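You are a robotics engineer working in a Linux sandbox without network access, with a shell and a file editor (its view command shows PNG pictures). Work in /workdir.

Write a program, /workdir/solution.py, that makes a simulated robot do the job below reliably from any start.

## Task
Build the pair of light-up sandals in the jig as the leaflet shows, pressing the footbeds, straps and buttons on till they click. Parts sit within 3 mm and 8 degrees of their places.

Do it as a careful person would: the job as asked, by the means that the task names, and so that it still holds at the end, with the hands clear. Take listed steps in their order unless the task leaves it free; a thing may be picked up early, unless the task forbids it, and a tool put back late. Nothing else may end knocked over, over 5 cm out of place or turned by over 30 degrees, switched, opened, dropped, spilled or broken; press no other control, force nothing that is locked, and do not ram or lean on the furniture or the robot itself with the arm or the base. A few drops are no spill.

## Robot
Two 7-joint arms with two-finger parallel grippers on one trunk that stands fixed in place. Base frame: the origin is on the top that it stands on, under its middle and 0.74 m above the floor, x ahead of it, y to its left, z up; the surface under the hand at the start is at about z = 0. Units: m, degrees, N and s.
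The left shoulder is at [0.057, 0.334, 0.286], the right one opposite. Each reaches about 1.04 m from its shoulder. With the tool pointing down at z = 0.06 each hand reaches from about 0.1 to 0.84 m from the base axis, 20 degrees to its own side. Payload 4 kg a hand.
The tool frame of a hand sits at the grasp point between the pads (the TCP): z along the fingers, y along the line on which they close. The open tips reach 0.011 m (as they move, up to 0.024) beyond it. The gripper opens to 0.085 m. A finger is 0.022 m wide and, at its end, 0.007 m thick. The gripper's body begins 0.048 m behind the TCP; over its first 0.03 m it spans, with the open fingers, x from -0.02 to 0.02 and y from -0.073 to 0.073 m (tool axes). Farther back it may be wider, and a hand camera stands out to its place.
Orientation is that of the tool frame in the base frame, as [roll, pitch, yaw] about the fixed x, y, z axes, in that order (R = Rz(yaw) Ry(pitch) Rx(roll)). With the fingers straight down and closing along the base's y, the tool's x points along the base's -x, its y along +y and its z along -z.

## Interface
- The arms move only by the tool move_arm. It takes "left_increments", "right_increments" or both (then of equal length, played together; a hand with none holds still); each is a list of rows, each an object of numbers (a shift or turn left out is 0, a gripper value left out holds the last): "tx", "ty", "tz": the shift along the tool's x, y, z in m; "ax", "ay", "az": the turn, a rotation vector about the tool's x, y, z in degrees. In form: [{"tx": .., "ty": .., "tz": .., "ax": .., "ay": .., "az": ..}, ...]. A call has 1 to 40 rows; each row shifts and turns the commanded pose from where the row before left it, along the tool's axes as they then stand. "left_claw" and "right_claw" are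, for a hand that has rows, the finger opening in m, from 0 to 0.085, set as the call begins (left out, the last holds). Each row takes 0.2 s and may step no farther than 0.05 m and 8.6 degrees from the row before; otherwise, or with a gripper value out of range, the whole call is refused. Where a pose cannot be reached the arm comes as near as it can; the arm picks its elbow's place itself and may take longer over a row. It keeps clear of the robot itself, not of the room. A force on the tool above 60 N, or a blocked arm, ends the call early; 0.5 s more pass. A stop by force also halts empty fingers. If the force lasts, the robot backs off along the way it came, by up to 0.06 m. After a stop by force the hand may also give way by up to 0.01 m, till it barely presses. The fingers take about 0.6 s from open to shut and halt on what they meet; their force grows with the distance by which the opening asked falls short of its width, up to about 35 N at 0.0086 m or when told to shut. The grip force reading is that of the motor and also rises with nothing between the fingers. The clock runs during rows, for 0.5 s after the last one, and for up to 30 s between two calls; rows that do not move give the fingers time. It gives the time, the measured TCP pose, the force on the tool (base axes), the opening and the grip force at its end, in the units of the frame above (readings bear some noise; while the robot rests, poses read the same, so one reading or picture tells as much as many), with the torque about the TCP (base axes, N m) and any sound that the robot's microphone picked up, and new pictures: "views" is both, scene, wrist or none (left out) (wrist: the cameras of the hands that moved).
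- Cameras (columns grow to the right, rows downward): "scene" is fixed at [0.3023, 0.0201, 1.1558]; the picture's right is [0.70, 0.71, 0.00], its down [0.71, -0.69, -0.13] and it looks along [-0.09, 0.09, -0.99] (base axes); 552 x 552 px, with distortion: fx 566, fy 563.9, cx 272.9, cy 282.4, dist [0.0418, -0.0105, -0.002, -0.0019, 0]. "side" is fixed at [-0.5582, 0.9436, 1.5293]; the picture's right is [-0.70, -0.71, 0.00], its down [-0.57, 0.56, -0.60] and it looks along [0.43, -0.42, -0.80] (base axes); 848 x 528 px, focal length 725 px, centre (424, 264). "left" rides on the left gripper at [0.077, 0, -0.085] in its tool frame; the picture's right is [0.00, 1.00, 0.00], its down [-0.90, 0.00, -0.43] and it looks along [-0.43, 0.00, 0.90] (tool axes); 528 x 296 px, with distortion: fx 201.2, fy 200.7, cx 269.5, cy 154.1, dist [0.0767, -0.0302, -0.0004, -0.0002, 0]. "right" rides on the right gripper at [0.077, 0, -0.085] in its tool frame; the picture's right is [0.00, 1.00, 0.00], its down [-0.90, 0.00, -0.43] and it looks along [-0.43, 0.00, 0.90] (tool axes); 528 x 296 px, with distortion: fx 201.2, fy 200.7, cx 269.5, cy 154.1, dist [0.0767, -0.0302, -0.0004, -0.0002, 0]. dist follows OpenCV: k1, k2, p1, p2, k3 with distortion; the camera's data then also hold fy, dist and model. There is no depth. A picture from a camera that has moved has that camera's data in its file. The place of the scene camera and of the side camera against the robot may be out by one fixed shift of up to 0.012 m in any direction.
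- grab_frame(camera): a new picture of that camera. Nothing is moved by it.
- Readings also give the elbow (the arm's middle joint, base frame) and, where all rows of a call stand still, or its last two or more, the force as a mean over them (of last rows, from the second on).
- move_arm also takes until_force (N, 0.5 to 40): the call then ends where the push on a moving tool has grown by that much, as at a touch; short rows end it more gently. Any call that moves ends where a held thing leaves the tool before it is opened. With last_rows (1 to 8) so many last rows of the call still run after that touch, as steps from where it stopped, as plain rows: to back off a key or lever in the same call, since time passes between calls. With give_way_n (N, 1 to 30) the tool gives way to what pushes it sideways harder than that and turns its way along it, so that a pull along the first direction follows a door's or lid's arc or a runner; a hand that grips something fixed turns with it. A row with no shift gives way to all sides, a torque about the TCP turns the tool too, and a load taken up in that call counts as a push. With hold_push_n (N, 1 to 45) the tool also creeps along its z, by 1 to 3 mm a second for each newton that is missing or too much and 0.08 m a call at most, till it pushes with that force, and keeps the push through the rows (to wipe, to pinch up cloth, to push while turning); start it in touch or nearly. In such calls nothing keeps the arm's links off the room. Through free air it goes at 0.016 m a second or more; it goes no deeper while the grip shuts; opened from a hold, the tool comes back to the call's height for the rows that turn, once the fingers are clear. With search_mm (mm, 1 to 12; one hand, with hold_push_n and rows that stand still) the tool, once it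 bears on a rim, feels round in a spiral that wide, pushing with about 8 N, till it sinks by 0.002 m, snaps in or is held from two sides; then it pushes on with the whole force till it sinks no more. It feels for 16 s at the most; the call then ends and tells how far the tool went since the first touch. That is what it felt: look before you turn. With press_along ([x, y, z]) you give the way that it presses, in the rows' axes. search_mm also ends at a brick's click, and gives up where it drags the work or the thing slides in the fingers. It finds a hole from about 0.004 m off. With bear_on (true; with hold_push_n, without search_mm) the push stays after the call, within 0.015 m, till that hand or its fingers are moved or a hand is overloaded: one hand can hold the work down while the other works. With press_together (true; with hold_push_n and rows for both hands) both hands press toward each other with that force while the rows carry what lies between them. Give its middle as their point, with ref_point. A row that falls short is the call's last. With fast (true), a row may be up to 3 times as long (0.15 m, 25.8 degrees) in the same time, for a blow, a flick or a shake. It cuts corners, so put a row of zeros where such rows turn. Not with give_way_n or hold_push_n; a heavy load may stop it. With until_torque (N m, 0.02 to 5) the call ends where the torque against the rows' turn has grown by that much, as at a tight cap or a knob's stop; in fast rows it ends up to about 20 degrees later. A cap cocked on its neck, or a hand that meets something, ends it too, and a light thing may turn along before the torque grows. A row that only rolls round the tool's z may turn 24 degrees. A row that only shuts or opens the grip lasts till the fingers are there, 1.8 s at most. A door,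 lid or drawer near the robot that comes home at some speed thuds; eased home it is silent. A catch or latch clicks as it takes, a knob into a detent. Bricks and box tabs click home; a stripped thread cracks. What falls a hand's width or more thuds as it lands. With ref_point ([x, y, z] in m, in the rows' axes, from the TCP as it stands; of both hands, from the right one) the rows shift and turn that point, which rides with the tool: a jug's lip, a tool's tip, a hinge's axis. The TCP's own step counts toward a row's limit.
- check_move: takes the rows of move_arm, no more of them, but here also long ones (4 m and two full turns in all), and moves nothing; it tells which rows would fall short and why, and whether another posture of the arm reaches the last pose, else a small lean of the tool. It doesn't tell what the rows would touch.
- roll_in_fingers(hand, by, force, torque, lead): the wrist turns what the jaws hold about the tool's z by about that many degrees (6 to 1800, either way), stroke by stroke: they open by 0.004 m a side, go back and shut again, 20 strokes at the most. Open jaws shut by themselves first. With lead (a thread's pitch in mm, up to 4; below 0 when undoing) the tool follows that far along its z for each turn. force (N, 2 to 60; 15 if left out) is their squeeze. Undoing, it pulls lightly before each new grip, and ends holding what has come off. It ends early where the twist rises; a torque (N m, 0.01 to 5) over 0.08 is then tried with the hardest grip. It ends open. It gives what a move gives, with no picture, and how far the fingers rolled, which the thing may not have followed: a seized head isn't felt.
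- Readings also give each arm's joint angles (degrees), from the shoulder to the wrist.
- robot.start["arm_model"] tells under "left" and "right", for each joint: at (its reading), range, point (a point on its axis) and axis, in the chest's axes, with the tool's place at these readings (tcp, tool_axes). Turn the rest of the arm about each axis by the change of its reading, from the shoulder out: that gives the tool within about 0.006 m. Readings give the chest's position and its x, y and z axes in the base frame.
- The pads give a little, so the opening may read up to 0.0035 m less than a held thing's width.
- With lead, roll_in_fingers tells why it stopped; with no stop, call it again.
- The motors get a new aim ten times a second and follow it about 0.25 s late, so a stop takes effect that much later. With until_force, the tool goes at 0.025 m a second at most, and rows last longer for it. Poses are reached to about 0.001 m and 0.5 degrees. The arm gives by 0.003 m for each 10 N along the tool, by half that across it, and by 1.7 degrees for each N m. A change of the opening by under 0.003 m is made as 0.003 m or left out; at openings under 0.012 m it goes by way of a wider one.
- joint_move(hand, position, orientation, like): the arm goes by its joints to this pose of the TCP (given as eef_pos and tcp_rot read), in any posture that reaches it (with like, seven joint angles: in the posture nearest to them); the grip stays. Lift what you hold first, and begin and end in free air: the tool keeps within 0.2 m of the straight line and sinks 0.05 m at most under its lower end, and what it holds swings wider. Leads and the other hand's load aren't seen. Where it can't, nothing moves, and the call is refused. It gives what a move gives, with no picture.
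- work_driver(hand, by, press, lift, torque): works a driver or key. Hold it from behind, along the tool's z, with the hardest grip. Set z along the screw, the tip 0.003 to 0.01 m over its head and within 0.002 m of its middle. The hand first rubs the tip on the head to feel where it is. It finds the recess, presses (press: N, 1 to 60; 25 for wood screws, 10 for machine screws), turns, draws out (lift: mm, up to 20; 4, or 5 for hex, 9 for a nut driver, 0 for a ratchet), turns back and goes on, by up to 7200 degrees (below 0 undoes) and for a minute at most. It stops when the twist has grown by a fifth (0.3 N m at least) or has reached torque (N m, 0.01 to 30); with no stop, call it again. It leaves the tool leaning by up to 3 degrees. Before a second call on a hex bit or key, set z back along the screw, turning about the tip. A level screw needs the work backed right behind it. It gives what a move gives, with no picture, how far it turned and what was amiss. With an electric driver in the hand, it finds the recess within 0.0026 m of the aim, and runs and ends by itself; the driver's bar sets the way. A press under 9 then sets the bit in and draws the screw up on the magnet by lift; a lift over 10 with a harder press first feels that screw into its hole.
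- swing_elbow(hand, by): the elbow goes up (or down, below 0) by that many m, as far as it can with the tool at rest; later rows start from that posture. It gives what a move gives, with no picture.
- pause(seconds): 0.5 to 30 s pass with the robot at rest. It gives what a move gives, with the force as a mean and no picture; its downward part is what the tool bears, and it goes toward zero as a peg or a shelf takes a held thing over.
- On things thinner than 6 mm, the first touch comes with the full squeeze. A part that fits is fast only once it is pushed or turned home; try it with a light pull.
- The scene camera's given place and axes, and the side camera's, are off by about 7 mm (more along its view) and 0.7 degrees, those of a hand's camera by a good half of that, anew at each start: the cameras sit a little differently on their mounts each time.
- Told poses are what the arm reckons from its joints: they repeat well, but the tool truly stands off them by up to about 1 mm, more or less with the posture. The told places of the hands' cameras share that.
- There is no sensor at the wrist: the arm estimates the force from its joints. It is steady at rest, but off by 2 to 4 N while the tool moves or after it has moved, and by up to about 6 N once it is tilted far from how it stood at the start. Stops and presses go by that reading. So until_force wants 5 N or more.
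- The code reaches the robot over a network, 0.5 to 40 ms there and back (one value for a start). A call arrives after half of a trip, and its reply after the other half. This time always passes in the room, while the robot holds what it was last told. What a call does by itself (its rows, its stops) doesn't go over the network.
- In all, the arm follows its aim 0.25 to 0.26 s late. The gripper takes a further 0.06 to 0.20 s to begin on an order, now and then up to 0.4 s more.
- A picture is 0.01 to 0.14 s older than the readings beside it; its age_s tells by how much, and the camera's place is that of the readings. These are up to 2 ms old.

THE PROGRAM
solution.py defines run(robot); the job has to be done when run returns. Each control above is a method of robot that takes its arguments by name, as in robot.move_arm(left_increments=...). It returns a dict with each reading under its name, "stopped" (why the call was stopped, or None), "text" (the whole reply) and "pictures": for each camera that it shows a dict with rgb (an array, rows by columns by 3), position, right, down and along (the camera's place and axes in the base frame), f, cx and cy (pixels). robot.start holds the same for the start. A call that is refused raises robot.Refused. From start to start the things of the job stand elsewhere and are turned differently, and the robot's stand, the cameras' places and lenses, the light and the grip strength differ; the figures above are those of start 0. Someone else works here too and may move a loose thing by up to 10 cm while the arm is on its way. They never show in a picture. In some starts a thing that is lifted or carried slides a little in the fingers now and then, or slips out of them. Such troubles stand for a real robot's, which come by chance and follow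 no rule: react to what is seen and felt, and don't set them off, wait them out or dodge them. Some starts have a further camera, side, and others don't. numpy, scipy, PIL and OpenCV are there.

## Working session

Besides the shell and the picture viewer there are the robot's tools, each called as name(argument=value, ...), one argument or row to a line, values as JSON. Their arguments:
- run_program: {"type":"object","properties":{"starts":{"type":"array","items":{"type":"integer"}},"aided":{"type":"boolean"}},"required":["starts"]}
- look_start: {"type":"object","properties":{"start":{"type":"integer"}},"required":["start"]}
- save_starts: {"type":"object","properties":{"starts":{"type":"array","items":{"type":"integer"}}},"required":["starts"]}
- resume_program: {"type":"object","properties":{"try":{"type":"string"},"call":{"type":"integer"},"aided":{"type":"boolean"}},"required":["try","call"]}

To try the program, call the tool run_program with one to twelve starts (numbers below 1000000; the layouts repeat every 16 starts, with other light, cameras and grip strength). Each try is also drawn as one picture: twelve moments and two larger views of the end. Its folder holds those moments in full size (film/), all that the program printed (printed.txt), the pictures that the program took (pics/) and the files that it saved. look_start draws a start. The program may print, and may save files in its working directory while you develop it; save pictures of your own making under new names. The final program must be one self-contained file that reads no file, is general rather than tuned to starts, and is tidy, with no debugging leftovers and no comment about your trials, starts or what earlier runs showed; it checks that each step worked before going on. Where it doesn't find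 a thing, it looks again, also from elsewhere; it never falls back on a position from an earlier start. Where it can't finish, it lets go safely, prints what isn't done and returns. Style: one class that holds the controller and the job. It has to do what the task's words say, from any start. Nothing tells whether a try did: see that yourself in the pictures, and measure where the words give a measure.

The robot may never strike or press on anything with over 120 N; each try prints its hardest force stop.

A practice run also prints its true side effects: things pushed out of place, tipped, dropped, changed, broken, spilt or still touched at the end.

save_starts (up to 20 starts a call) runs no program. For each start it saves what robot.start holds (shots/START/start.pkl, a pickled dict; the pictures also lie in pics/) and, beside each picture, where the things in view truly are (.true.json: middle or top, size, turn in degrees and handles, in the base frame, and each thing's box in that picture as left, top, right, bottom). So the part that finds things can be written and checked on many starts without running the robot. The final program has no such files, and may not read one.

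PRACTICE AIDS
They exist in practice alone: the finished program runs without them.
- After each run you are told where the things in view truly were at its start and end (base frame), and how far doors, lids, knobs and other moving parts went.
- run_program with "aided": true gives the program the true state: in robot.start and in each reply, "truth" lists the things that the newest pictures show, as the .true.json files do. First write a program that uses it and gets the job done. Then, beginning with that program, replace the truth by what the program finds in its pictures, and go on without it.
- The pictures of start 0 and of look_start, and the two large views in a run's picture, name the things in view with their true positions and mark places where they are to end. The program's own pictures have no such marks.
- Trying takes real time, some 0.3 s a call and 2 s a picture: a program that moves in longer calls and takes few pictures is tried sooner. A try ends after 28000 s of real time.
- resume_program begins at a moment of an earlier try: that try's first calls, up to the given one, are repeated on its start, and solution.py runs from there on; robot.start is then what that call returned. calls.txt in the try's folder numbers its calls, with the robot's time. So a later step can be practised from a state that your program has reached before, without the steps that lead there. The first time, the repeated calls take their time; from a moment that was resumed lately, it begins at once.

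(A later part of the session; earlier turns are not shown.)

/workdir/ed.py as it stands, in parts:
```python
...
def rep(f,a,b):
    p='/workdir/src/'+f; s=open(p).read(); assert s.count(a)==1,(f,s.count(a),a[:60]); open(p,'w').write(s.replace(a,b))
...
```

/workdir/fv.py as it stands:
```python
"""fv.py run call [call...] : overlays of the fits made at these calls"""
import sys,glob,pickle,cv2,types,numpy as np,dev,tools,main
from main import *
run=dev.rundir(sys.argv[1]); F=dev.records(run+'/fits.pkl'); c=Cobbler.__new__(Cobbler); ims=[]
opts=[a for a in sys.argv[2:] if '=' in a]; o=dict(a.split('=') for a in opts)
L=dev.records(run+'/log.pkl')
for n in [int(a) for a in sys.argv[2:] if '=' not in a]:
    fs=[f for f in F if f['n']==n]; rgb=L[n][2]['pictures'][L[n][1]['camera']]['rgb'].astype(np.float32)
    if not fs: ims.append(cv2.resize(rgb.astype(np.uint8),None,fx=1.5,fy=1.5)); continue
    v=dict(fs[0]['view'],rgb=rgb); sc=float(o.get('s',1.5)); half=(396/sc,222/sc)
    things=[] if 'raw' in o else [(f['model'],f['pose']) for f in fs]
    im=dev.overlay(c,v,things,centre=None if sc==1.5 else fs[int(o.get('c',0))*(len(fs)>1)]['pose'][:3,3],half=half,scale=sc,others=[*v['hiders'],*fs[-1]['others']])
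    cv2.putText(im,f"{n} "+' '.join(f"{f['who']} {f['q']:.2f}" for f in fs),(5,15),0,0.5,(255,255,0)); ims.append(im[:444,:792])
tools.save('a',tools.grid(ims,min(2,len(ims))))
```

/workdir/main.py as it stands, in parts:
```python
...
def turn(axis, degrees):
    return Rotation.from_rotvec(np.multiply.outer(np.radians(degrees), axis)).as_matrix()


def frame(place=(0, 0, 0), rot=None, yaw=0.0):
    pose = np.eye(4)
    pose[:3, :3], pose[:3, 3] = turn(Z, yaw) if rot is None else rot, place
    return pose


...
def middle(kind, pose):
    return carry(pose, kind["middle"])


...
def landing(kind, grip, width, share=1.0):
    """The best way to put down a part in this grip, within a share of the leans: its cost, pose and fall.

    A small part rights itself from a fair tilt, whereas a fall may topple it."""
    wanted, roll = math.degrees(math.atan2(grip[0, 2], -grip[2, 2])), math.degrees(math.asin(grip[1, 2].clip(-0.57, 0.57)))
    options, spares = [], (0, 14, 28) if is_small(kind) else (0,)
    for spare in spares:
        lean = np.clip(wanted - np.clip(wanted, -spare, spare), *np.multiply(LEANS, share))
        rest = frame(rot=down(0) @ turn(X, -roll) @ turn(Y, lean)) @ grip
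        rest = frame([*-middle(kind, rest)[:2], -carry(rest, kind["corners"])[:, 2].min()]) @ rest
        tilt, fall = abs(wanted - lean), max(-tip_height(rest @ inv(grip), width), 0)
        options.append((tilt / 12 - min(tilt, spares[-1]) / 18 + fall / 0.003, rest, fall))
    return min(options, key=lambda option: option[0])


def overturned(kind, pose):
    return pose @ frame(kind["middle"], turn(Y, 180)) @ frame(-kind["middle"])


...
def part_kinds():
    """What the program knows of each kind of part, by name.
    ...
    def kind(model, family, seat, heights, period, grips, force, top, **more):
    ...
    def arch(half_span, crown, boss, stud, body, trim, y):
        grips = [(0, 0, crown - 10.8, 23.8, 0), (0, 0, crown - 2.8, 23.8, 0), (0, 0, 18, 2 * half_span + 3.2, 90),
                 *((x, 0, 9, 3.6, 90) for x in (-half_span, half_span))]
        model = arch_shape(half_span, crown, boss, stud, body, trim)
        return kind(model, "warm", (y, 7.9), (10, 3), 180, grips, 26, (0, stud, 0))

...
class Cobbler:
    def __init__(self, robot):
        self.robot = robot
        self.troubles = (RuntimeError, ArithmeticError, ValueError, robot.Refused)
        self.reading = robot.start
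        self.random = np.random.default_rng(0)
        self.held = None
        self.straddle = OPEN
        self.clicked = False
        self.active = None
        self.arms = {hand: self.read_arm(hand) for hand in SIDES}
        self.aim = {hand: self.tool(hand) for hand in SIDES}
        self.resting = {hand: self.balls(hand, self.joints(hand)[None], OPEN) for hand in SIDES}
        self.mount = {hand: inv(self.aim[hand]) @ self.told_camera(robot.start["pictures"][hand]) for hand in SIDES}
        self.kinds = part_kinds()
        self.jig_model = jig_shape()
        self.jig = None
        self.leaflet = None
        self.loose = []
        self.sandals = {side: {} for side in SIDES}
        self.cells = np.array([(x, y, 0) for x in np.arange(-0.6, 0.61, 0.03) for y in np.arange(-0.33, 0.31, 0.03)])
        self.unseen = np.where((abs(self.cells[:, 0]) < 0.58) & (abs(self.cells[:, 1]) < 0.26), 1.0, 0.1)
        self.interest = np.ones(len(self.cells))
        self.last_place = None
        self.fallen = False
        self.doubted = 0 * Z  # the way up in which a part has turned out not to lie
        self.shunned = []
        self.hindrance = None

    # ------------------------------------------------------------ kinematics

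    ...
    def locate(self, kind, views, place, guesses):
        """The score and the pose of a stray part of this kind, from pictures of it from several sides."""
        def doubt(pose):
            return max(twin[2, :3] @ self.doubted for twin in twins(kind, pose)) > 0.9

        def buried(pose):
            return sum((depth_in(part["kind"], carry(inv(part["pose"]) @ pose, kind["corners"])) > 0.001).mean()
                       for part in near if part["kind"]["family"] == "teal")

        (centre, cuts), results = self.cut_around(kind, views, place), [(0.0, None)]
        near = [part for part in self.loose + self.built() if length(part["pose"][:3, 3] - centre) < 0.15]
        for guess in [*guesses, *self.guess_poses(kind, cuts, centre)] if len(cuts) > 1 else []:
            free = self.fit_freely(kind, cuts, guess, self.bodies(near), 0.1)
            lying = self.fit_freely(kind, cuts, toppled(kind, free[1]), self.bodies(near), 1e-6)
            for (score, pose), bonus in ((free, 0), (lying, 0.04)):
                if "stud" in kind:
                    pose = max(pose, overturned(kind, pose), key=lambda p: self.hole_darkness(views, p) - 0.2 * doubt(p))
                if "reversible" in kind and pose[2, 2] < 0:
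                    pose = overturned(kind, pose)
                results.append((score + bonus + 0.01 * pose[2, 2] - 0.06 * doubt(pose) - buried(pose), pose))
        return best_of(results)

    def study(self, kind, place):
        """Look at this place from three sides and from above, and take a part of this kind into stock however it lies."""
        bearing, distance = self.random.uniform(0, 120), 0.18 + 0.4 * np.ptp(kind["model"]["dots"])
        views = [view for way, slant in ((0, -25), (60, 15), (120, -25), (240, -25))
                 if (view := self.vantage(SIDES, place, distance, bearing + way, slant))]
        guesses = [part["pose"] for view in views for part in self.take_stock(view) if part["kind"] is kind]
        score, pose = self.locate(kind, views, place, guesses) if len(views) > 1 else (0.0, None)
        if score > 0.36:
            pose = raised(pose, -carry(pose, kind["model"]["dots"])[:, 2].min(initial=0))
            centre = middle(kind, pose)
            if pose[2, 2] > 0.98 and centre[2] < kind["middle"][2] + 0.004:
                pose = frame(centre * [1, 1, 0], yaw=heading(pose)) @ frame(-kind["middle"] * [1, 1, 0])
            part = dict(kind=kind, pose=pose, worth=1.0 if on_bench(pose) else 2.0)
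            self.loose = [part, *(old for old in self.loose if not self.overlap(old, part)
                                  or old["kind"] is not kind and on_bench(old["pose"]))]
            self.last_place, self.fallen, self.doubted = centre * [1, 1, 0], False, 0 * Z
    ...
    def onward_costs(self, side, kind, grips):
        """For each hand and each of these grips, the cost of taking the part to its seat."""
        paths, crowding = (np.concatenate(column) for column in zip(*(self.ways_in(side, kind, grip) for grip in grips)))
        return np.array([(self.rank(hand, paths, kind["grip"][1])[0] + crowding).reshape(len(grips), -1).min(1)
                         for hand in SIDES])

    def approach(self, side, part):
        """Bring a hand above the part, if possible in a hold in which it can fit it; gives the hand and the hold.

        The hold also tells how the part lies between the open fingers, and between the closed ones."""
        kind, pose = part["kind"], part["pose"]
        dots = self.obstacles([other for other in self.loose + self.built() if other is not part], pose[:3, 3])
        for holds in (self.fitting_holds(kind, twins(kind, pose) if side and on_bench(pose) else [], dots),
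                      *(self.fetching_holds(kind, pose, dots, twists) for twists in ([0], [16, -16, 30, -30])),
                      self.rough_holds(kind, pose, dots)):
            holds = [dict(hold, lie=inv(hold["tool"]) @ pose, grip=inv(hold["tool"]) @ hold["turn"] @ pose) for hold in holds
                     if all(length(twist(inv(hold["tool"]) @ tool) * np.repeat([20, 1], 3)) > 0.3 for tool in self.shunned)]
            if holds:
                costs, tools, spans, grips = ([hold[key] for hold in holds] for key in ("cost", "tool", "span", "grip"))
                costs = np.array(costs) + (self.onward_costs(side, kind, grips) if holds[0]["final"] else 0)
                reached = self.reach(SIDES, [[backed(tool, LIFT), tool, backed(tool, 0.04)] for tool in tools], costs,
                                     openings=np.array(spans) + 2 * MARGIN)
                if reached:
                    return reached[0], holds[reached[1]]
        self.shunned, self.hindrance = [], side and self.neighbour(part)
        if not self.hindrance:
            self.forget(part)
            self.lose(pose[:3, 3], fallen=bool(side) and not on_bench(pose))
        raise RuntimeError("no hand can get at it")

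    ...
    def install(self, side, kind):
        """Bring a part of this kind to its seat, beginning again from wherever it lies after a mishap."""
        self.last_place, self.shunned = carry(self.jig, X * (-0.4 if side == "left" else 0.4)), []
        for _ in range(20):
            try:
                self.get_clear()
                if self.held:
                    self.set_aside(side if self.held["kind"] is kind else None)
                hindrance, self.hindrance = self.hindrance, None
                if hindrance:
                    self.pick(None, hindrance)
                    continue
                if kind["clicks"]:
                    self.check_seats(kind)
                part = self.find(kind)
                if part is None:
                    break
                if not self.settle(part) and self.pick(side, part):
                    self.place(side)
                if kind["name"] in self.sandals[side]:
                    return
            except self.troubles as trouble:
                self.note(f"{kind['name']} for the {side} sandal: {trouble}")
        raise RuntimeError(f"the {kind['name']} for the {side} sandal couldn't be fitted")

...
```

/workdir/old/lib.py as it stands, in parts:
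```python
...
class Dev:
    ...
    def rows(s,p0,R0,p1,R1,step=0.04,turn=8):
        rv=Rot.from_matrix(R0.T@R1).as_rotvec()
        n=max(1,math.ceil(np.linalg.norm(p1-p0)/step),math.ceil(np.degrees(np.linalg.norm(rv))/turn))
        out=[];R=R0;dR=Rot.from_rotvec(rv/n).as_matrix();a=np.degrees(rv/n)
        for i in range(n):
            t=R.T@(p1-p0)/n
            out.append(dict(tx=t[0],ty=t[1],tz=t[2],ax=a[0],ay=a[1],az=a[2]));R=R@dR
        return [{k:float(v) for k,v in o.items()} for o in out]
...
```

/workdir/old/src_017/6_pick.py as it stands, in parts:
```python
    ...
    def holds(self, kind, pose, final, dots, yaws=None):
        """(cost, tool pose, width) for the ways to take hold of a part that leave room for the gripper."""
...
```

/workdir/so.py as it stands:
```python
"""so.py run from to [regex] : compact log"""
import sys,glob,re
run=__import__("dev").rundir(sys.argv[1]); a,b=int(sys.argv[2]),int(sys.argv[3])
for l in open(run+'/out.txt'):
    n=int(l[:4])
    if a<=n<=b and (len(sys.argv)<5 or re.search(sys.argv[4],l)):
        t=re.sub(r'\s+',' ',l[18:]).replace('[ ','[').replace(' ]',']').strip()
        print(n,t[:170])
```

```bash
cd /workdir && python3 so.py 27_98 565 580 | cut -c1-150;  python3 so.py 27_98 684 701 | cut -c1-150; python3 so.py 27_98 565 885 'travel' | grep -B1 -A0 "xx" ; grep -A1 -E "> pick|> set_aside" runs/027_start98/out.txt | grep travel | awk '$1>560 && $1<890' | cut -c1-130
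```

```text
565 STUDY [557, 560, 563, 565] [352. -286. 12.] 0.64 [344. -283. 11.] up [-0. 1. 0.07] yaw -6
565 > pick [347.06 -259.12] -6 worth 2.00
565 > travel right [378.03 -290.27 137.12] yaw -96 lean 14
567 hover r z136.7 err [-0.23 -0.03 -0.42] F [-2.9, -0.1, -0.1] w9.9 g 0.1
568 pick r z64.9 err [-0.38 -0.51 0.05] F [-2.1, -2.8, -0.4] w9.9 g 0.1
569 pick r z26.6 err [0.51 0.03 -0.52] F [-2.7, -2.5, -1.3] w9.9 g 0.1
570 grasp r z26.8 err [0.11 0.43 -0.32] F [-2.8, -1.8, -0.2] w2.3 g 30.3
571 grasp r z26.8 err [0.11 0.43 -0.32] F [-2.8, -1.7, -0.3] w2.3 g 31.2
572 pick r z36.9 err [0.41 -0.17 -0.22] F [-2.0, 0.1, -0.5] w2.3 g 30.5
573 rise r z139.5 err [-0.09 -0.37 0.27] F [-1.9, -0.1, -1.8] w2.9 g 30.5
573 > set_aside
573 > travel right [369.9 -180.47 130.76] yaw -90 lean 56
577 put_down r z45.2 err [0. 0.27 -0.56] F [-0.5, -4.9, -2.9] w2.3 g 30.5
578 put_down r z22.3 err [0. 0. 0.] F [-1.1, -3.8, -2.5] w2.3 g 30.7 {'stopped': "stopped in row 10 (right hand): the force on the tool changed by as 
579 put_down r z22.4 err [0. 0.1 0.1] F [-1.7, -3.3, -2.5] w6.0 g 0.0
580 let_go r z22.4 err [0.1 0.1 0.1] F [-1.5, -3.3, -2.4] w9.9 g 0.0
684 STUDY [677, 679, 682, 684] [342. -235. 12.] 0.58 [336. -219. 11.] up [-0. 0.99 0.12] yaw -2
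684 > pick [336.58 -194.41] -2 worth 2.00
684 > travel right [335.55 -228.87 129.01] yaw -92 lean 14
687 hover r z128.5 err [-0.25 0.07 -0.51] F [-2.6, 0.2, -1.5] w78.0 g 0.1
688 pick r z58.0 err [0.05 -0.18 -0.18] F [-3.3, -0.3, 0.2] w78.0 g 0.0
689 pick r z18.9 err [0.05 -0.05 -0.11] F [-2.2, -1.7, -1.5] w78.0 g 0.1
690 grasp r z20.4 err [0. 0. 0.] F [-2.9, -1.4, -0.9] w61.6 g 3.5 {'stopped': 'stopped in row 4 (right hand): the held thing left the tool; the comman
691 grasp r z20.7 err [0.5 -0.2 0.3] F [-1.8, -0.9, 2.6] w60.1 g 5.5
692 grasp r z20.7 err [0.5 -0.2 0.3] F [-1.9, -1.0, 2.6] w60.1 g 4.8
693 pick r z29.8 err [0.6 -0.2 -0.6] F [-1.2, -2.7, -2.9] w60.1 g 5.3
694 rise r z132.9 err [-0.3 -0.3 -0.13] F [-3.6, -2.0, -1.7] w60.1 g 5.6
694 > set_aside
694 > travel right [335.74 -189.25 134.61] yaw -90 lean 56
698 put_down r z49.1 err [0.16 -0.55 -0.51] F [0.8, -3.3, -2.1] w60.1 g 5.6
699 put_down r z22.9 err [0. 0. 0.] F [-1.8, -3.7, -3.4] w60.1 g 5.2 {'stopped': "stopped in row 11 (right hand): the force on the tool changed by as 
700 put_down r z22.9 err [0. -0.1 0.] F [-2.0, -3.7, -3.5] w71.5 g 0.0
701 let_go r z22.9 err [0. 0. 0.] F [-1.8, -3.7, -3.3] w77.5 g 0.1
 565 1048.8 r 987      > travel right [ 378.03 -290.27  137.12] yaw -96 lean 14
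 573 1080.1 r1008      > travel right [ 369.9  -180.47  130.76] yaw -90 lean 56
 594 1126.4 r1058      > travel right [ 370.36 -224.61  137.24] yaw -91 lean 14
 603 1158.6 r1078      > travel right [ 369.9  -180.12  130.8 ] yaw -90 lean 56
 623 1195.1 r1118      > travel right [ 370.44 -222.32  137.25] yaw -91 lean 14
 632 1225.5 r1135      > travel right [ 369.9  -180.31  130.82] yaw -90 lean 56
 656 1278.9 r1180      > travel right [ 369.8  -224.98  137.32] yaw -91 lean 14
 664 1308.9 r1199      > travel right [ 369.9  -180.54  130.76] yaw -90 lean 56
 684 1345.6 r1240      > travel right [ 335.55 -228.87  129.01] yaw -92 lean 14
 694 1379.6 r1261      > travel right [ 335.74 -189.25  134.61] yaw -90 lean 56
 717 1429.2 r1309      > travel right [ 335.92 -226.76  129.38] yaw -90 lean 14
 726 1461.0 r1335      > travel right [ 335.75 -189.38  134.89] yaw -90 lean 56
 747 1525.5 r1389      > travel right [ 335.95 -224.25  129.01] yaw -90 lean 14
 756 1557.5 r1412      > travel right [ 335.75 -189.03  134.68] yaw -90 lean 56
 775 1597.3 r1484      > travel right [ 370.05 -224.9   137.46] yaw -90 lean 14
 784 1629.4 r1504      > travel right [ 369.9  -180.1   130.76] yaw -90 lean 56
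 807 1679.9 r1553      > travel left [ 336.09 -228.43  129.68] yaw -92 lean 14
 817 1711.3 r1570      > travel left [ 325.27 -169.55  134.79] yaw -0 lean 56
 839 1777.5 r1622      > travel right [ 362.23 -169.24  128.93] yaw 1 lean 14
 847 1804.9 r1641      > travel right [ 335.73 -159.35  135.69] yaw -90 lean 56
 868 1857.8 r1693      > travel right [ 335.55 -215.    129.45] yaw -90 lean 26
 877 1887.6 r1714      > travel right [ 313.43 -147.27  133.82] yaw 135 lean 56
 885 1910.8 r1740      > travel right [ 306.82 -140.66  164.94] yaw 45 lean 0
```

```bash
cd /workdir && ./py fv.py 27_98 576 697 729 880 raw=1
```

```text
(no output)
```

View /workdir/tmp/a.png

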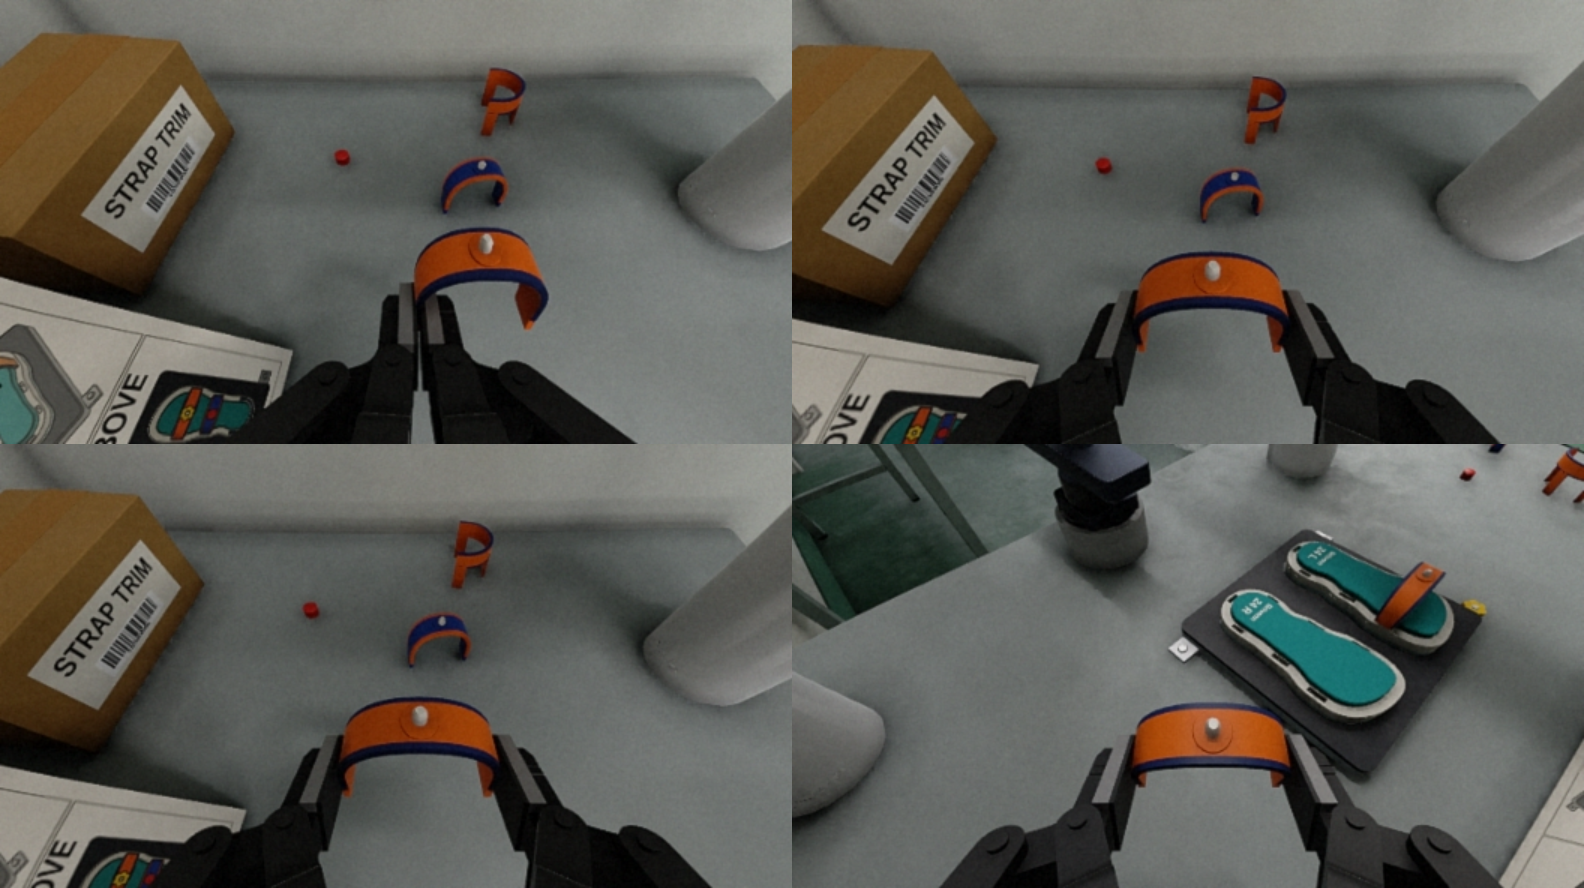

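```bash
cd /workdir && cat > tmp/picks.py <<'E'
import sys,glob,re
for d in sorted(glob.glob(f'/workdir/runs/{sys.argv[1]}_start*')):
    cur=None; rows=[]
    for l in open(d+'/out.txt'):
        if '====' in l: cur=[int(l[:4]),l.split('==== ')[1].strip(),0,0,0]; rows.append(cur)
        elif cur:
            cur[2]+='> pick' in l; cur[3]+='NOTE' in l and 'sandal:' in l; cur[4]+='> search' in l
    print(d[-12:],'; '.join(f'{r[0]} {r[1]} p{r[2]} n{r[3]} s{r[4]}' for r in rows if r[2]>3 or r[4]>5))
E
python3 tmp/picks.py 027; ls runs | cut -c1-3 | uniq -c | tail -8; cat harness.py wrap_drop.py
```

```text
027_start101 
027_start103 
027_start105 44 left left outsole p4 n2 s2
027_start107 170 right light module p4 n2 s3; 594 left toe strap p5 n3 s3
027_start108 
027_start109 103 left light module p9 n4 s14; 785 left heel strap p4 n1 s2
027_start110 802 left round button p4 n1 s3
027_start111 185 right light module p4 n1 s2; 378 right arch shank p11 n4 s9
/027_start96 
/027_start97 229 left arch shank p6 n2 s5; 407 right arch shank p4 n2 s0; 687 right toe strap p5 n1 s3
/027_start98 41 left left outsole p4 n1 s2; 538 right toe strap p13 n1 s14
/027_start99 
      1 021
      1 022
      1 023
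      1 024
     10 025
     12 026
     12 027
     12 028
"""Development only: lets go of parts in mid-carry, to try the recoveries."""
import os,re,numpy as np,dev
from main import *
class Fail(BaseException): pass
def dropper(base,chance=0.7,only=None,seed=None):
    class D(base):
        patience=10**6
        def __init__(s,robot):
            base.__init__(s,robot); s.plan=None; s.rng=np.random.default_rng(seed or int(re.search(r'(\d+)_start(\d+)',os.getcwd()).expand(r'\1\2'))); s.log=[]; s.stats=[]
        def note(s,*a):
            s.w('NOTE',*a); s.log.append(f"#{s.robot.n} "+str(a[0]).split(': ')[-1][:28])
            if s.ctx and len(s.log)>7: raise Fail()
        def drop(s,phase):
            if not s.held or s.plan!=phase: return
            s.plan=None; held,s.held=s.held,None; hand=held['hand']; s.w('DROP',phase); s.dropped=s.robot.n,phase
            d=turn(Z,s.rng.uniform(0,360))@X*s.rng.uniform(0,0.07)*(phase!='low'); goal=frame(d)@s.aim[hand]
            if phase!='low': goal=goal@frame(rot=turn(Y,s.rng.uniform(-20,20)))@frame(rot=turn(X,s.rng.uniform(-10,10)))
            if not np.isfinite(s.rank(hand,[[s.aim[hand],goal]],OPEN)[0][0]): goal=s.aim[hand]
            start=s.aim[hand]; way=twist(inv(start)@goal); n=max(int(length(way[3:])/0.12)+1,4)
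            s.play(hand,[start@nudge(way*(k+1)/n) for k in range(n)]+[goal],claw=max(held['width'],s.opening(hand))+0.004)
            s.move(hand,claw=held['width']-SQUEEZE,rest=3); s.held=held; s.feel_load()
        def travel(s,hand,tool,posture):
            s.drop('lift')
            if s.held and s.plan=='way':
                way=s.route(hand,posture,True)
                if way:
                    q=s.joints(hand); q=q+(way[0]-q)*s.rng.uniform(0.2,0.9); pose=s.chain(s.arms[hand],q[None])[2][0]
                    base.travel(s,hand,pose,q); s.drop('way')
            return base.travel(s,hand,tool,posture)
        def align(s,side,hand,kind):
            s.drop('over')
            if s.plan=='low':
                s.move(hand,raised(s.aim[hand],-s.rng.uniform(0,LIFT-s.seat(side,kind)[2,3]-0.03))); s.drop('low')
            return base.align(s,side,hand,kind)
        def install(s,side,kind):
            s.log=[]; s.dropped=None; t=s.reading['time']; n=s.robot.n; ok=True
            s.plan=s.rng.choice(['lift','way','over','low'],p=[0.3,0.35,0.2,0.15]) if s.rng.uniform()<chance and (not only or re.search(only,kind['name'])) else None
            try: base.install(s,side,kind)
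            except (Fail,RuntimeError):
                ok=False; s.sandals[side][kind['name']]=dict(kind=kind,pose=s.seat(side,kind)); s.fallen=False; s.hindrance=None
            dt=s.reading['time']-t; s.stats.append((bool(s.dropped),ok,dt)); s.w('RESULT',ok,side,kind['name'],s.dropped,'%.0f s'%dt,s.log)
            if not ok or len(s.log)>1+bool(s.dropped): print('ok' if ok else 'FAIL',n,side[0],kind['name'].split()[-1 if kind['period']==360 and 'heel' not in kind['name'] else 0],s.dropped and s.dropped[1],'%.0fs'%dt,'; '.join(s.log[bool(s.dropped):][:3]),len(s.log))
            if sum(not x[1] for x in s.stats)>2: raise dev.End()
        def build(s):
            try: base.build(s)
            finally: print('drops',sum(x[0] for x in s.stats),'failed',sum(not x[1] for x in s.stats),'of',len(s.stats))
    return D
import sys; sys.path.insert(0,'/workdir')
from main import *
import dev,harness
def run(robot):
    dev.go(harness.dropper(dev.traced(Cobbler))(dev.Recorder(robot)))
```

```bash
cd /workdir && ./py st.py 27_111 378 max=100 show='NOTE|> pick|> place|set_aside|STUDY|> search|> enter|look_closely' | cut -c1-110
```

```text
arch shank
379 > pick [116.6 -194.2] 104 worth -0.0
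387 fit look_closely q0.93 at [116.2 -193.69 -0.] 102.0
391 grasp l z32.2 w0.0 g 33.0
391 NOTE the fingers didn't get hold of it
392       TRUE arch shank [ 116 -187    4] yaw -60 tilt 0
393 > search
407 STUDY [399, 401, 404, 407] [119. -188. 12.] 0.7 [116. -187. 5.] up [0.9 0. 0.1] yaw 118
407 > pick [114.0 -183.2] 118 worth 2.0
414 grasp l z25.0 w37.6 g 40.4
416 > set_aside
421 put_down l z21.5 w37.6 g 40.4 "row 11 (left hand): force; the commanded pose now lies on the row's l
422       TRUE arch shank [123 -37   6] yaw 135 tilt 54
424 > search
438 STUDY [429, 432, 435, 438] [124. -41. 12.] 0.8 [124. -37. 7.] up [-0. -0. 1.] yaw 135
438 > pick [123.5 -36.9] 135 worth 1.0
443 fit look_closely q0.85 at [122.11 -35.48 0.] 135.2
447 grasp l z24.2 w37.6 g 39.5
449 > set_aside
453 put_down l z23.9 w37.6 g 39.7 "row 11 (left hand): force; the commanded pose now lies on the row's l
454       TRUE arch shank [275 -12   6] yaw 90 tilt 54
456 > pick [275.8 -10.] 90 worth 1.0
461 fit look_closely q0.61 at [273.13 -11.83 0.] 89.4
465 grasp l z28.6 w8.8 g 43.0
465 NOTE the fingers didn't get hold of it
466       TRUE arch shank [276 -12   6] yaw 179 tilt 90
467 > search
481 STUDY [472, 475, 478, 481] [279. -13. 12.] 0.8 [276. -12. 6.] up [1. 0. 0.] yaw -130
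481 > pick [275.9 -15.9] -130 worth 2.0
488 grasp l z25.2 w37.6 g 38.0
490 > set_aside
495       TRUE arch shank [144 -28   5] yaw 136 tilt 8
496 NOTE it slipped out of the fingers
496       TRUE arch shank [145 -29   4] yaw 136 tilt 0
498 > search
514 STUDY [503, 506, 509, 514] [147. -32. 12.] 0.7 [145. -29. 4.] up [0.9 0. 0.2] yaw 135
514 > pick [142.1 -25.9] 135 worth 2.0
521 grasp r z24.1 w37.6 g 41.4
523 > set_aside
528 put_down r z22.1 w37.6 g 41.7 "row 10 (right hand): force; the commanded pose now lies on the row's 
529       TRUE arch shank [ 457 -131    6] yaw 135 tilt 54
531 > search
546 STUDY [537, 540, 543, 546] [461. -134. 12.] 0.7 [459. -132. 5.] up [0.5 0.0 0.8] yaw 134
546 > pick [456.8 -130.6] 134 worth 2.0
552 grasp r z25.1 w37.6 g 40.2
554 > set_aside
558 put_down r z25.0 w37.6 g 39.9 "row 11 (right hand): force; the commanded pose now lies on the row's 
559       TRUE arch shank [454 -99   6] yaw -135 tilt 90
561 > search
575 STUDY [566, 569, 572, 575] [454. -102. 12.] 0.8 [455. -100. 5.] up [-0. 0. 1.] yaw 134
575 > pick [454.8 -99.7] 134 worth 1.0
581 fit look_closely q0.70 at [453.83 -101.45 0.] 134.6
585 grasp r z28.2 w8.4 g 43.0
585 NOTE the fingers didn't get hold of it
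587 > search
601 STUDY [592, 595, 598, 601] [459. -101. 12.] 0.7 [457. -102. 3.] up [-0.5 -0.0 0.8] yaw 134
601 > pick [458.9 -103.7] 134 worth 2.0
607 grasp r z25.2 w37.6 g 41.6
609 > set_aside
613 put_down r z25.1 w37.6 g 40.9 "row 11 (right hand): force; the commanded pose now lies on the row's 
614       TRUE arch shank [302  -6   6] yaw -134 tilt 90
616 > search
631 STUDY [622, 625, 628, 631] [301. -6. 12.] 0.8 [303. -6. 5.] up [-1. 0. 0.] yaw 145
631 > pick [305.8 -9.0] 145 worth 2.0
638 grasp r z24.9 w37.6 g 41.1
640 > set_aside
645 put_down r z21.9 w37.6 g 41.1 "row 11 (right hand): force; the commanded pose now lies on the row's 
646       TRUE arch shank [ 453 -128    4] yaw -46 tilt 0
648 > search
663 STUDY [654, 657, 660, 663] [456. -128. 12.] 0.7 [453. -128. 3.] up [-0. -0. 1.] yaw -46
663 > pick [453.3 -128.2] -46 worth 1.0
668 fit look_closely q0.50 at [454.16 -130.2 -0.] -53.7
672 grasp r z28.6 w12.0 g 43.1
675 > place
680 > enter home z 44.4
686       TRUE arch shank [266 117  19] yaw -90 tilt 0
```

```bash
cd /workdir && ./py st.py 27_109 103 max=100 show='NOTE|> pick|> place|set_aside|STUDY|> search|> enter|look_closely' | cut -c1-110
```

```text
light module
104 > pick [197.0 409.3] 103 worth 0.4
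110 fit look_closely q0.68 at [194.67 410.04 -0.] 103.0
114 grasp l z26.8 w20.1 g 35.1
116 > set_aside
120 put_down l z26.4 w20.1 g 34.9 "row 11 (left hand): force; the commanded pose now lies on the row's l
121       TRUE light module [337 179   4] yaw 0 tilt 0
123 > pick [336.6 180.3] -0 worth 1.0
128 fit look_closely q0.82 at [335.86 179.9 -0.] -0.3
132 grasp l z28.1 w20.1 g 32.5
135 > place
138       TRUE light module [223  27  27] yaw -51 tilt 157
139 NOTE it slipped out of the fingers
141 > search
155 STUDY [146, 149, 152, 155] [221. 23. 12.] 0.7 [222. 28. 27.] up [0.2 0.3 -0.9] yaw 128
155 > pick [221.4 26.5] 128 worth 2.0
162 grasp l z55.3 w20.1 g 32.9
164 > set_aside
169 put_down l z39.0 w20.1 g 32.9 "row 11 (left hand): force; the commanded pose now lies on the row's l
170       TRUE light module [338 184   4] yaw 2 tilt 180
172 > search
186 STUDY [177, 180, 183, 186] [335. 185. 12.] 0.7 [338. 185. 3.] up [0. 0. -1.] yaw -178
186 > pick [337.6 184.7] -178 worth 2.0
192 grasp r z25.8 w27.0 g 34.8
194 > set_aside
195       TRUE light module [454 428  15] yaw -142 tilt 83
196 NOTE it slipped out of the fingers
196       TRUE light module [462 437  10] yaw 127 tilt 90
197 > search+++++++
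226 STUDY [217, 220, 223, 226] [461. 440. 12.] 0.6 [461. 437. 10.] up [-1. -0. -0.] yaw -35
226 > pick [464.6 434.3] -35 worth 2.0
232 grasp l z31.5 w27.4 g 34.4
234 > set_aside
239 put_down l z24.1 w27.0 g 35.0 "row 10 (left hand): force; the commanded pose now lies on the row's l
240       TRUE light module [337 180   4] yaw -89 tilt 180
242 > search
257 STUDY [248, 251, 254, 257] [335. 178. 12.] 0.7 [337. 180. 4.] up [-0. 0. -1.] yaw 91
257 > pick [336.5 180.0] 91 worth 2.0
263 grasp r z25.9 w20.1 g 31.5
265 > set_aside
270 put_down r z30.1 w20.1 g 31.8 "row 11 (right hand): force; the commanded pose now lies on the row's 
271       TRUE light module [367 151  14] yaw 90 tilt 90
273 > search
288 STUDY [279, 282, 285, 288] [371. 150. 12.] 0.6 [368. 151. 14.] up [-0. 1. 0.] yaw 90
288 > pick [363.4 150.5] 90 worth 2.0
294 grasp r z39.6 w20.1 g 34.9
296 > set_aside
298       TRUE light module [200 264  12] yaw -80 tilt 75
299 NOTE it slipped out of the fingers
299       TRUE light module [195 250   4] yaw -102 tilt 0
300 > search
315 STUDY [306, 309, 312, 315] [201. 252. 12.] 0.7 [196. 250. 5.] up [0. -0. 1.] yaw 77
315 > pick [195.7 250.2] 77 worth 1.0
320 fit look_closely q0.49 at [194.61 250.57 0.] 77.2
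321 NOTE it isn't where it was
322 > search
325 > pick [196.0 250.4] 78 worth 0.4
330 fit look_closely q0.71 at [196.28 250.13 -0.] 77.7
334 grasp r z28.2 w20.1 g 33.3
337 > place
342 > enter home z 43.9
348       TRUE light module [220  23  19] yaw -90 tilt 0
```

```bash
cd /workdir && python3 so.py 27_111 379 393 | cut -c1-150; python3 so.py 27_97 687 702 | cut -c1-150; ./py fv.py 27_111 385 387
```

```text
379 let_go r z133.5 err [-0.5 -0.25 0.03] F [-0.5, -0.9, -1.6] w14.7 g 0.1
379 > pick [116.62 -194.26] 104 worth -0.02
379 > travel left [116.62 -194.26 138.2] yaw 14 lean 0
379 > travel right [445.2 -330.1 660.] yaw -0 lean 50
384 hover l z138.2 err [0.38 0.36 0.] F [0.4, -1.8, 0.5] w18.9 g 0.1
386 pick l z48.5 err [0.48 -0.08 -0.3] F [-0.8, -1.7, -0.2] w18.9 g 0.1
387 fit look_closely q0.93 d [-0.03 0.74 -0.] [-0. -0. 0.48] at [116.2 -193.69 -0.] 102.0
388 pick l z48.7 err [0.1 0.19 -0.1] F [-0.2, -1.1, -0.8] w18.9 g 0.0
389 pick l z28.5 err [0.3 -0.21 0.3] F [-0.1, -0.5, -0.8] w18.9 g 0.1
390 grasp l z32.2 err [0.6 -1.61 4.] F [0.4, -0.8, 5.6] w0.0 g 32.8
391 grasp l z32.2 err [0.6 -1.61 4.] F [0.4, -0.6, 5.5] w0.0 g 33.0
391 NOTE arch shank for the right sandal: the fingers didn't get hold of it
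392 let_go l z32.6 err [0.6 -1.51 4.4] F [0.2, -1.0, 0.7] w18.1 g 0.1
393 rise l z130.0 err [0.1 0.09 0.36] F [0.7, -0.1, -1.3] w18.1 g 0.0
393 > search
687 rise l z133.2 err [-0.09 0.02 0.39] F [0.0, -0.2, -1.1] w30.5 g 0.0
687 > install ==== right toe strap
688 let_go l z133.0 err [-0.19 0.12 0.19] F [-0.3, 0.0, -1.1] w30.5 g 0.1
688 > pick [186.76 -495.58] 16 worth 0.29
688 > travel left [193.71 -457.78 158.25] yaw 9 lean 33
690 hover l z158.0 err [-0.51 -0.42 -0.25] F [-1.0, -0.3, -0.2] w45.1 g 0.0
692 pick l z100.0 err [-0.13 0.35 -0.77] F [-1.1, -0.3, 0.0] w45.1 g 0.1
693 fit look_closely q0.53 d [-0.48 -0.07 0.] [-0. -0. -0.3] at [186.03 -495.15 0.] 15.8
694 pick l z100.5 err [0.52 0.39 -0.27] F [-2.2, -0.4, 0.3] w45.1 g 0.0
695 pick l z47.7 err [-0.33 -0.06 -0.55] F [-0.5, -0.3, -0.7] w45.1 g 0.0
696 grasp l z47.6 err [0. 0. 0.] F [-1.4, -0.5, -2.6] w12.3 g 0.0 {'stopped': 'stopped in row 2 (left hand): the held thing left the tool; the command
697 grasp l z47.7 err [0.1 0.1 0.1] F [-1.5, -0.6, -2.4] w8.7 g 0.0
698 grasp l z47.7 err [0.1 0.1 0.1] F [-1.5, -0.7, -2.5] w8.7 g 0.0
698 NOTE toe strap for the right sandal: the fingers didn't get hold of it
699 let_go l z47.6 err [0.1 0.1 0.] F [-1.5, -0.7, -2.8] w44.8 g 0.1
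700 rise l z142.4 err [0.15 0.1 0.63] F [-1.4, -0.8, -2.1] w44.8 g 0.1
700 > search
701 vantage l z142.3 err [0.25 0.1 0.53] F [-1.3, -0.9, -2.0] w84.8 g 0.1
701 > travel right [189.39 -471.31 195.61] yaw 120 lean 0
701 > travel left [444.8 330. 660.] yaw -0 lean 50
```

View /workdir/tmp/a.png

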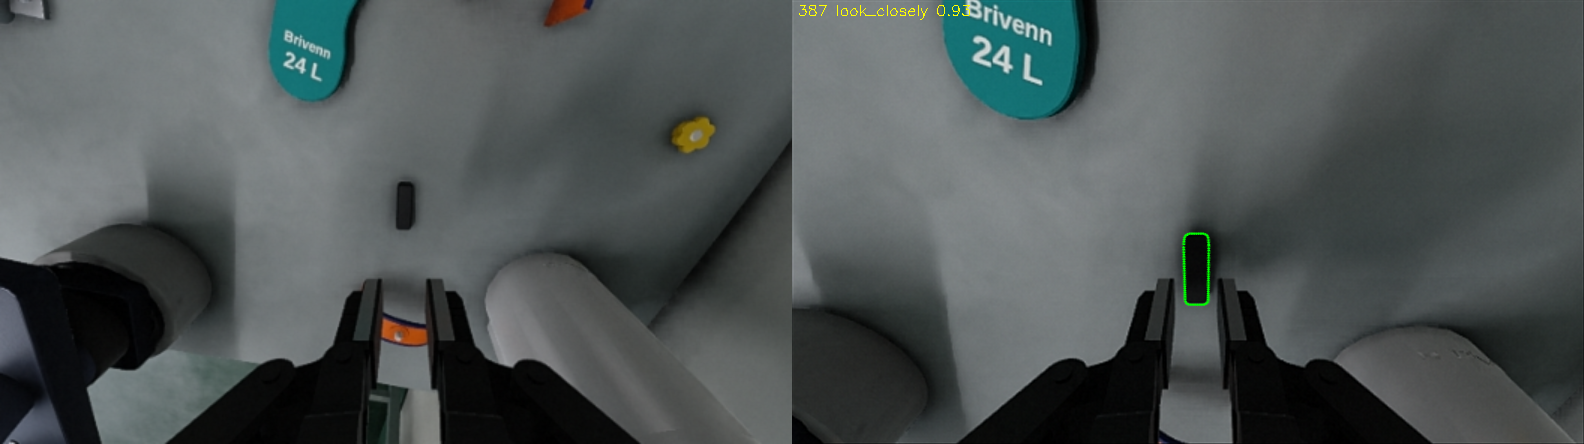

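```bash
cd /workdir && cat ed.py && cat > tmp/e.py <<'E'
from ed import *
rep('1_head.py','return kind(model, "warm", (y, 7.9), (10, 3), 180,','return kind(model, "warm", (y, 7.9), (10, 5.5), 180,')
rep('1_head.py','''    A small part rights itself from a fair tilt, whereas a fall may topple it."""''','''    A small part rights itself from a fair tilt, whereas a fall may topple it. A tall one topples from a slight tilt."""''')
rep('1_head.py','''        options.append((tilt / 12 - min(tilt, spares[-1]) / 18 + fall / 0.003, rest, fall))''',
'''        topples = kind["middle"][2] > 0.02 and tilt > 7
        options.append((tilt / 12 - min(tilt, spares[-1]) / 18 + fall / 0.003 + 4 * topples, rest, fall))''')
rep('1_head.py','''def overturned(kind, pose):
    return pose @ frame(kind["middle"], turn(Y, 180)) @ frame(-kind["middle"])
''','''def rolled(kind, pose, degrees=180):
    """The part's pose after a turn about its long axis; by default it is overturned."""
    return pose @ frame(kind["middle"], turn(Y, degrees)) @ frame(-kind["middle"])
''')
rep('5_find.py','pose = max(pose, overturned(kind, pose),','pose = max(pose, rolled(kind, pose),')
rep('5_find.py','''                    pose = overturned(kind, pose)
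''','''                    pose = rolled(kind, pose)
''')
rep('6_pick.py','overturned(kind, pose)','rolled(kind, pose)')
rep('5_find.py','''        """Look at this place from three sides and from above, and take a part of this kind into stock however it lies."""''',
'''        """Look at this place from three sides and from above, and take a part of this kind into stock however it lies.

        A black bar looks alike from all its sides; it is taken to lie flat unless the fingers have felt otherwise."""''')
rep('5_find.py','''        if score > 0.36:
''','''        if score > 0.36:
            if kind["family"] == "dark" and abs(pose[2, 1]) < 0.7:
                pose = rolled(kind, pose, math.degrees(math.atan2(pose[2, 0], pose[2, 2])) + 90 * (self.doubted[2] > 0.9))
''')
rep('2_class.py','''        self.hindrance = None
''','''        self.hindrance = None
        self.daring = 0.0  # how much the choice of a hold is left to chance
''')
rep('6_pick.py','''                costs = np.array(costs) + (self.onward_costs(side, kind, grips) if holds[0]["final"] else 0)
''','''                costs = self.random.uniform(costs, np.add(costs, self.daring))
                costs = costs + (self.onward_costs(side, kind, grips) if holds[0]["final"] else 0)
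''')
rep('7_place.py','''        for _ in range(20):
            try:
''','''        for attempt in range(36):
            self.daring = np.clip(attempt / 2 - 2, 0, 4)
            try:
''')
E
./py tmp/e.py && python3 build.py && cat > tmp/t.py <<'E'
from main import *
K=part_kinds(); k=K['arch shank']
for ang in (20,-40,100,170):
    P=frame([0,0,0.01],turn(Z,30)@turn(X,10)@turn(Y,ang))
    for d in (0,90):
        Q=rolled(k,P,math.degrees(math.atan2(P[2,0],P[2,2]))+d); print(ang,d,Q[2,:3].round(2),(middle(k,Q)-middle(k,P)).round(4))
print({n:round(k['middle'][2],3) for n,k in K.items()})
E
./py tmp/t.py
```

```text
"""rep(file, old, new): exact single replacement"""
def rep(f,a,b):
    p='/workdir/src/'+f; s=open(p).read(); assert s.count(a)==1,(f,s.count(a),a[:60]); open(p,'w').write(s.replace(a,b))
def between(f,a,b,new):
    p='/workdir/src/'+f; s=open(p).read(); i=s.index(a); j=s.index(b,i) if b else len(s); open(p,'w').write(s[:i]+new+s[j:])
20 0 [-0.    0.17  0.98] [ 0. -0.  0.]
20 90 [-0.98  0.17  0.  ] [0. 0. 0.]
-40 0 [-0.    0.17  0.98] [0. 0. 0.]
-40 90 [-0.98  0.17 -0.  ] [0. 0. 0.]
100 0 [0.   0.17 0.98] [0. 0. 0.]
100 90 [-0.98  0.17  0.  ] [0. 0. 0.]
170 0 [-0.    0.17  0.98] [0. 0. 0.]
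170 90 [-0.98  0.17 -0.  ] [0. 0. 0.]
{'light module': np.float64(0.004), 'arch shank': np.float64(0.004), 'ball cushion': np.float64(0.004), 'toe strap': np.float64(0.024), 'instep strap': np.float64(0.03), 'heel strap': np.float64(0.024), 'round button': np.float64(0.005), 'flower button': np.float64(0.005), 'left outsole': np.float64(0.007), 'left footbed': np.float64(0.005), 'right outsole': np.float64(0.007), 'right footbed': np.float64(0.005)}
```

```bash
cd /workdir && awk 'length>120{print FILENAME":"FNR": "length}' src/*.py | wc -l; awk 'length>120{print FILENAME":"FNR":"$0}' src/*.py; cat > tmp/unused.py <<'E'
import ast,re,collections
s=open('/workdir/main.py').read(); t=ast.parse(s)
names=collections.Counter(re.findall(r'[A-Za-z_]\w*',s))
for n in ast.walk(t):
    if isinstance(n,ast.FunctionDef):
        if names[n.name]<2: print('unused function',n.name)
        used={x.id for x in ast.walk(n) if isinstance(x,ast.Name) and isinstance(x.ctx,ast.Load)}
        for a in n.args.args:
            if a.arg not in used and a.arg!='self': print('unused arg',n.name,a.arg)
        if n.args.args and n.args.args[0].arg=='self' and 'self' not in used: print('no self',n.name)
        for x in ast.walk(n):
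            if isinstance(x,ast.Name) and isinstance(x.ctx,ast.Store) and x.id not in used and x.id!='_': print('unused var',n.name,x.id)
for n in t.body:
    if isinstance(n,ast.Assign):
        for x in ast.walk(n.targets[0]):
            if isinstance(x,ast.Name) and names[x.id]<2: print('unused const',x.id)
for k,c in collections.Counter(re.findall(r'self\.(\w+)',s)).items():
    if c<2 and f'def {k}' not in s: print('attr once',k)
print(sorted(((n.end_lineno-n.lineno+1,n.name) for n in ast.walk(t) if isinstance(n,ast.FunctionDef)))[-8:])
E
python3 tmp/unused.py
```

```text
23
src/1_head.py:158:    wanted, roll = math.degrees(math.atan2(grip[0, 2], -grip[2, 2])), math.degrees(math.asin(grip[1, 2].clip(-0.57, 0.57)))
src/5_find.py:160:        image = np.dstack([tint * cv2.dilate(np.uint8(patch), np.ones((3, 3)))[..., None], np.ones(patch.shape) * weight])
src/5_find.py:329:                clues = [clue for clue in self.clues(view, kind) if sum(length(clue - old) < 0.03 for old in studied) < 2]
src/5_find.py:349:            mask, tint = cv2.morphologyEx(np.uint8(dark > 0.5), cv2.MORPH_OPEN, np.ones((4, 4))) > 0, dark[..., None] * Z
src/5_find.py:375:            return frame(np.linalg.solve(sum(across), sum(a @ place[:3] for a, place in zip(across, places))), pose[:3, :3])
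src/5_find.py:397:            votes += np.sqrt(self.sample(view, cv2.GaussianBlur(length(traces[-1][0]), None, traces[-1][2] * size / 2), grid))
src/5_find.py:399:            around = np.stack(np.meshgrid(*map(np.arange, weight.shape[::-1])), -1) - self.project(view, grid[votes.argmax()])
src/5_find.py:413:        """The score and the pose at which the part meets all these cut-outs, if it may tilt by about this many radians."""
src/5_find.py:416:            return [(cut["view"], cut["view"]["camera"], kind["model"], pose, others + cut["view"]["hiders"]) for cut in cuts]
src/5_find.py:456:                pose = rolled(kind, pose, math.degrees(math.atan2(pose[2, 0], pose[2, 2])) + 90 * (self.doubted[2] > 0.9))
src/6_pick.py:5:        dots = np.vstack([carry(pose, model["dots"]) for model, pose in [(self.jig_model, self.jig), *self.bodies(parts)]])
src/6_pick.py:13:        boxes = [(0, 0.011, half + 0.008, tip), (0, 0.009, half + 0.019, tip - 0.014), (0, 0.02, half + 0.032, tip - 0.036),
src/6_pick.py:42:                kind["handles"], range(0, 360, min(kind["period"], 180)), twists, (0, 14, -14, 26, -26, 38, 47, *LEANS)):
src/6_pick.py:83:                if covered > 0.1 and min(self.finger_room(way, span, dots) for way in (tool, raised(tool, 0.02))) > 0.0012:
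src/6_pick.py:107:        paths, crowding = (np.concatenate(column) for column in zip(*(self.ways_in(side, kind, grip) for grip in grips)))
src/6_pick.py:120:            holds = [dict(hold, lie=inv(hold["tool"]) @ pose, grip=inv(hold["tool"]) @ hold["turn"] @ pose) for hold in holds
src/6_pick.py:121:                     if all(length(twist(inv(hold["tool"]) @ tool) * np.repeat([20, 1], 3)) > 0.3 for tool in self.shunned)]
src/6_pick.py:142:                options.append(((0.045 + 2 * dots[:, 2] - length(dots[:, :2])).max() * self.random.uniform(0.3, 1), other))
src/6_pick.py:176:            if length(miss[:3]) < 0.008 and length(miss[3:]) < 0.27 and self.finger_room(tool, hold["span"], dots) > 0.0005:
src/6_pick.py:323:            spots = sorted(self.free_poses(kind, rest), key=lambda spot: spot[0] + self.random.uniform(0, 0.5 + attempt))
src/7_place.py:4:        """The seat as this picture shows it, or None; judged by what the part goes into or onto, or by its neighbour."""
src/7_place.py:103:        """If a part that clicks was lost over an empty seat, see whether it rests there, and if so take it into stock."""
src/7_place.py:108:                pose, quality = (self.fit(view, kind["model"], seat, (1, 1, 1, 0.5, 0.5, 3), others=self.bodies(self.built()))
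unused function run
unused function __init__
[(26, 'set_aside'), (26, 'spot_jig'), (28, '__init__'), (35, 'fetching_holds'), (35, 'match'), (36, 'outline'), (36, 'route'), (54, 'part_kinds')]
```

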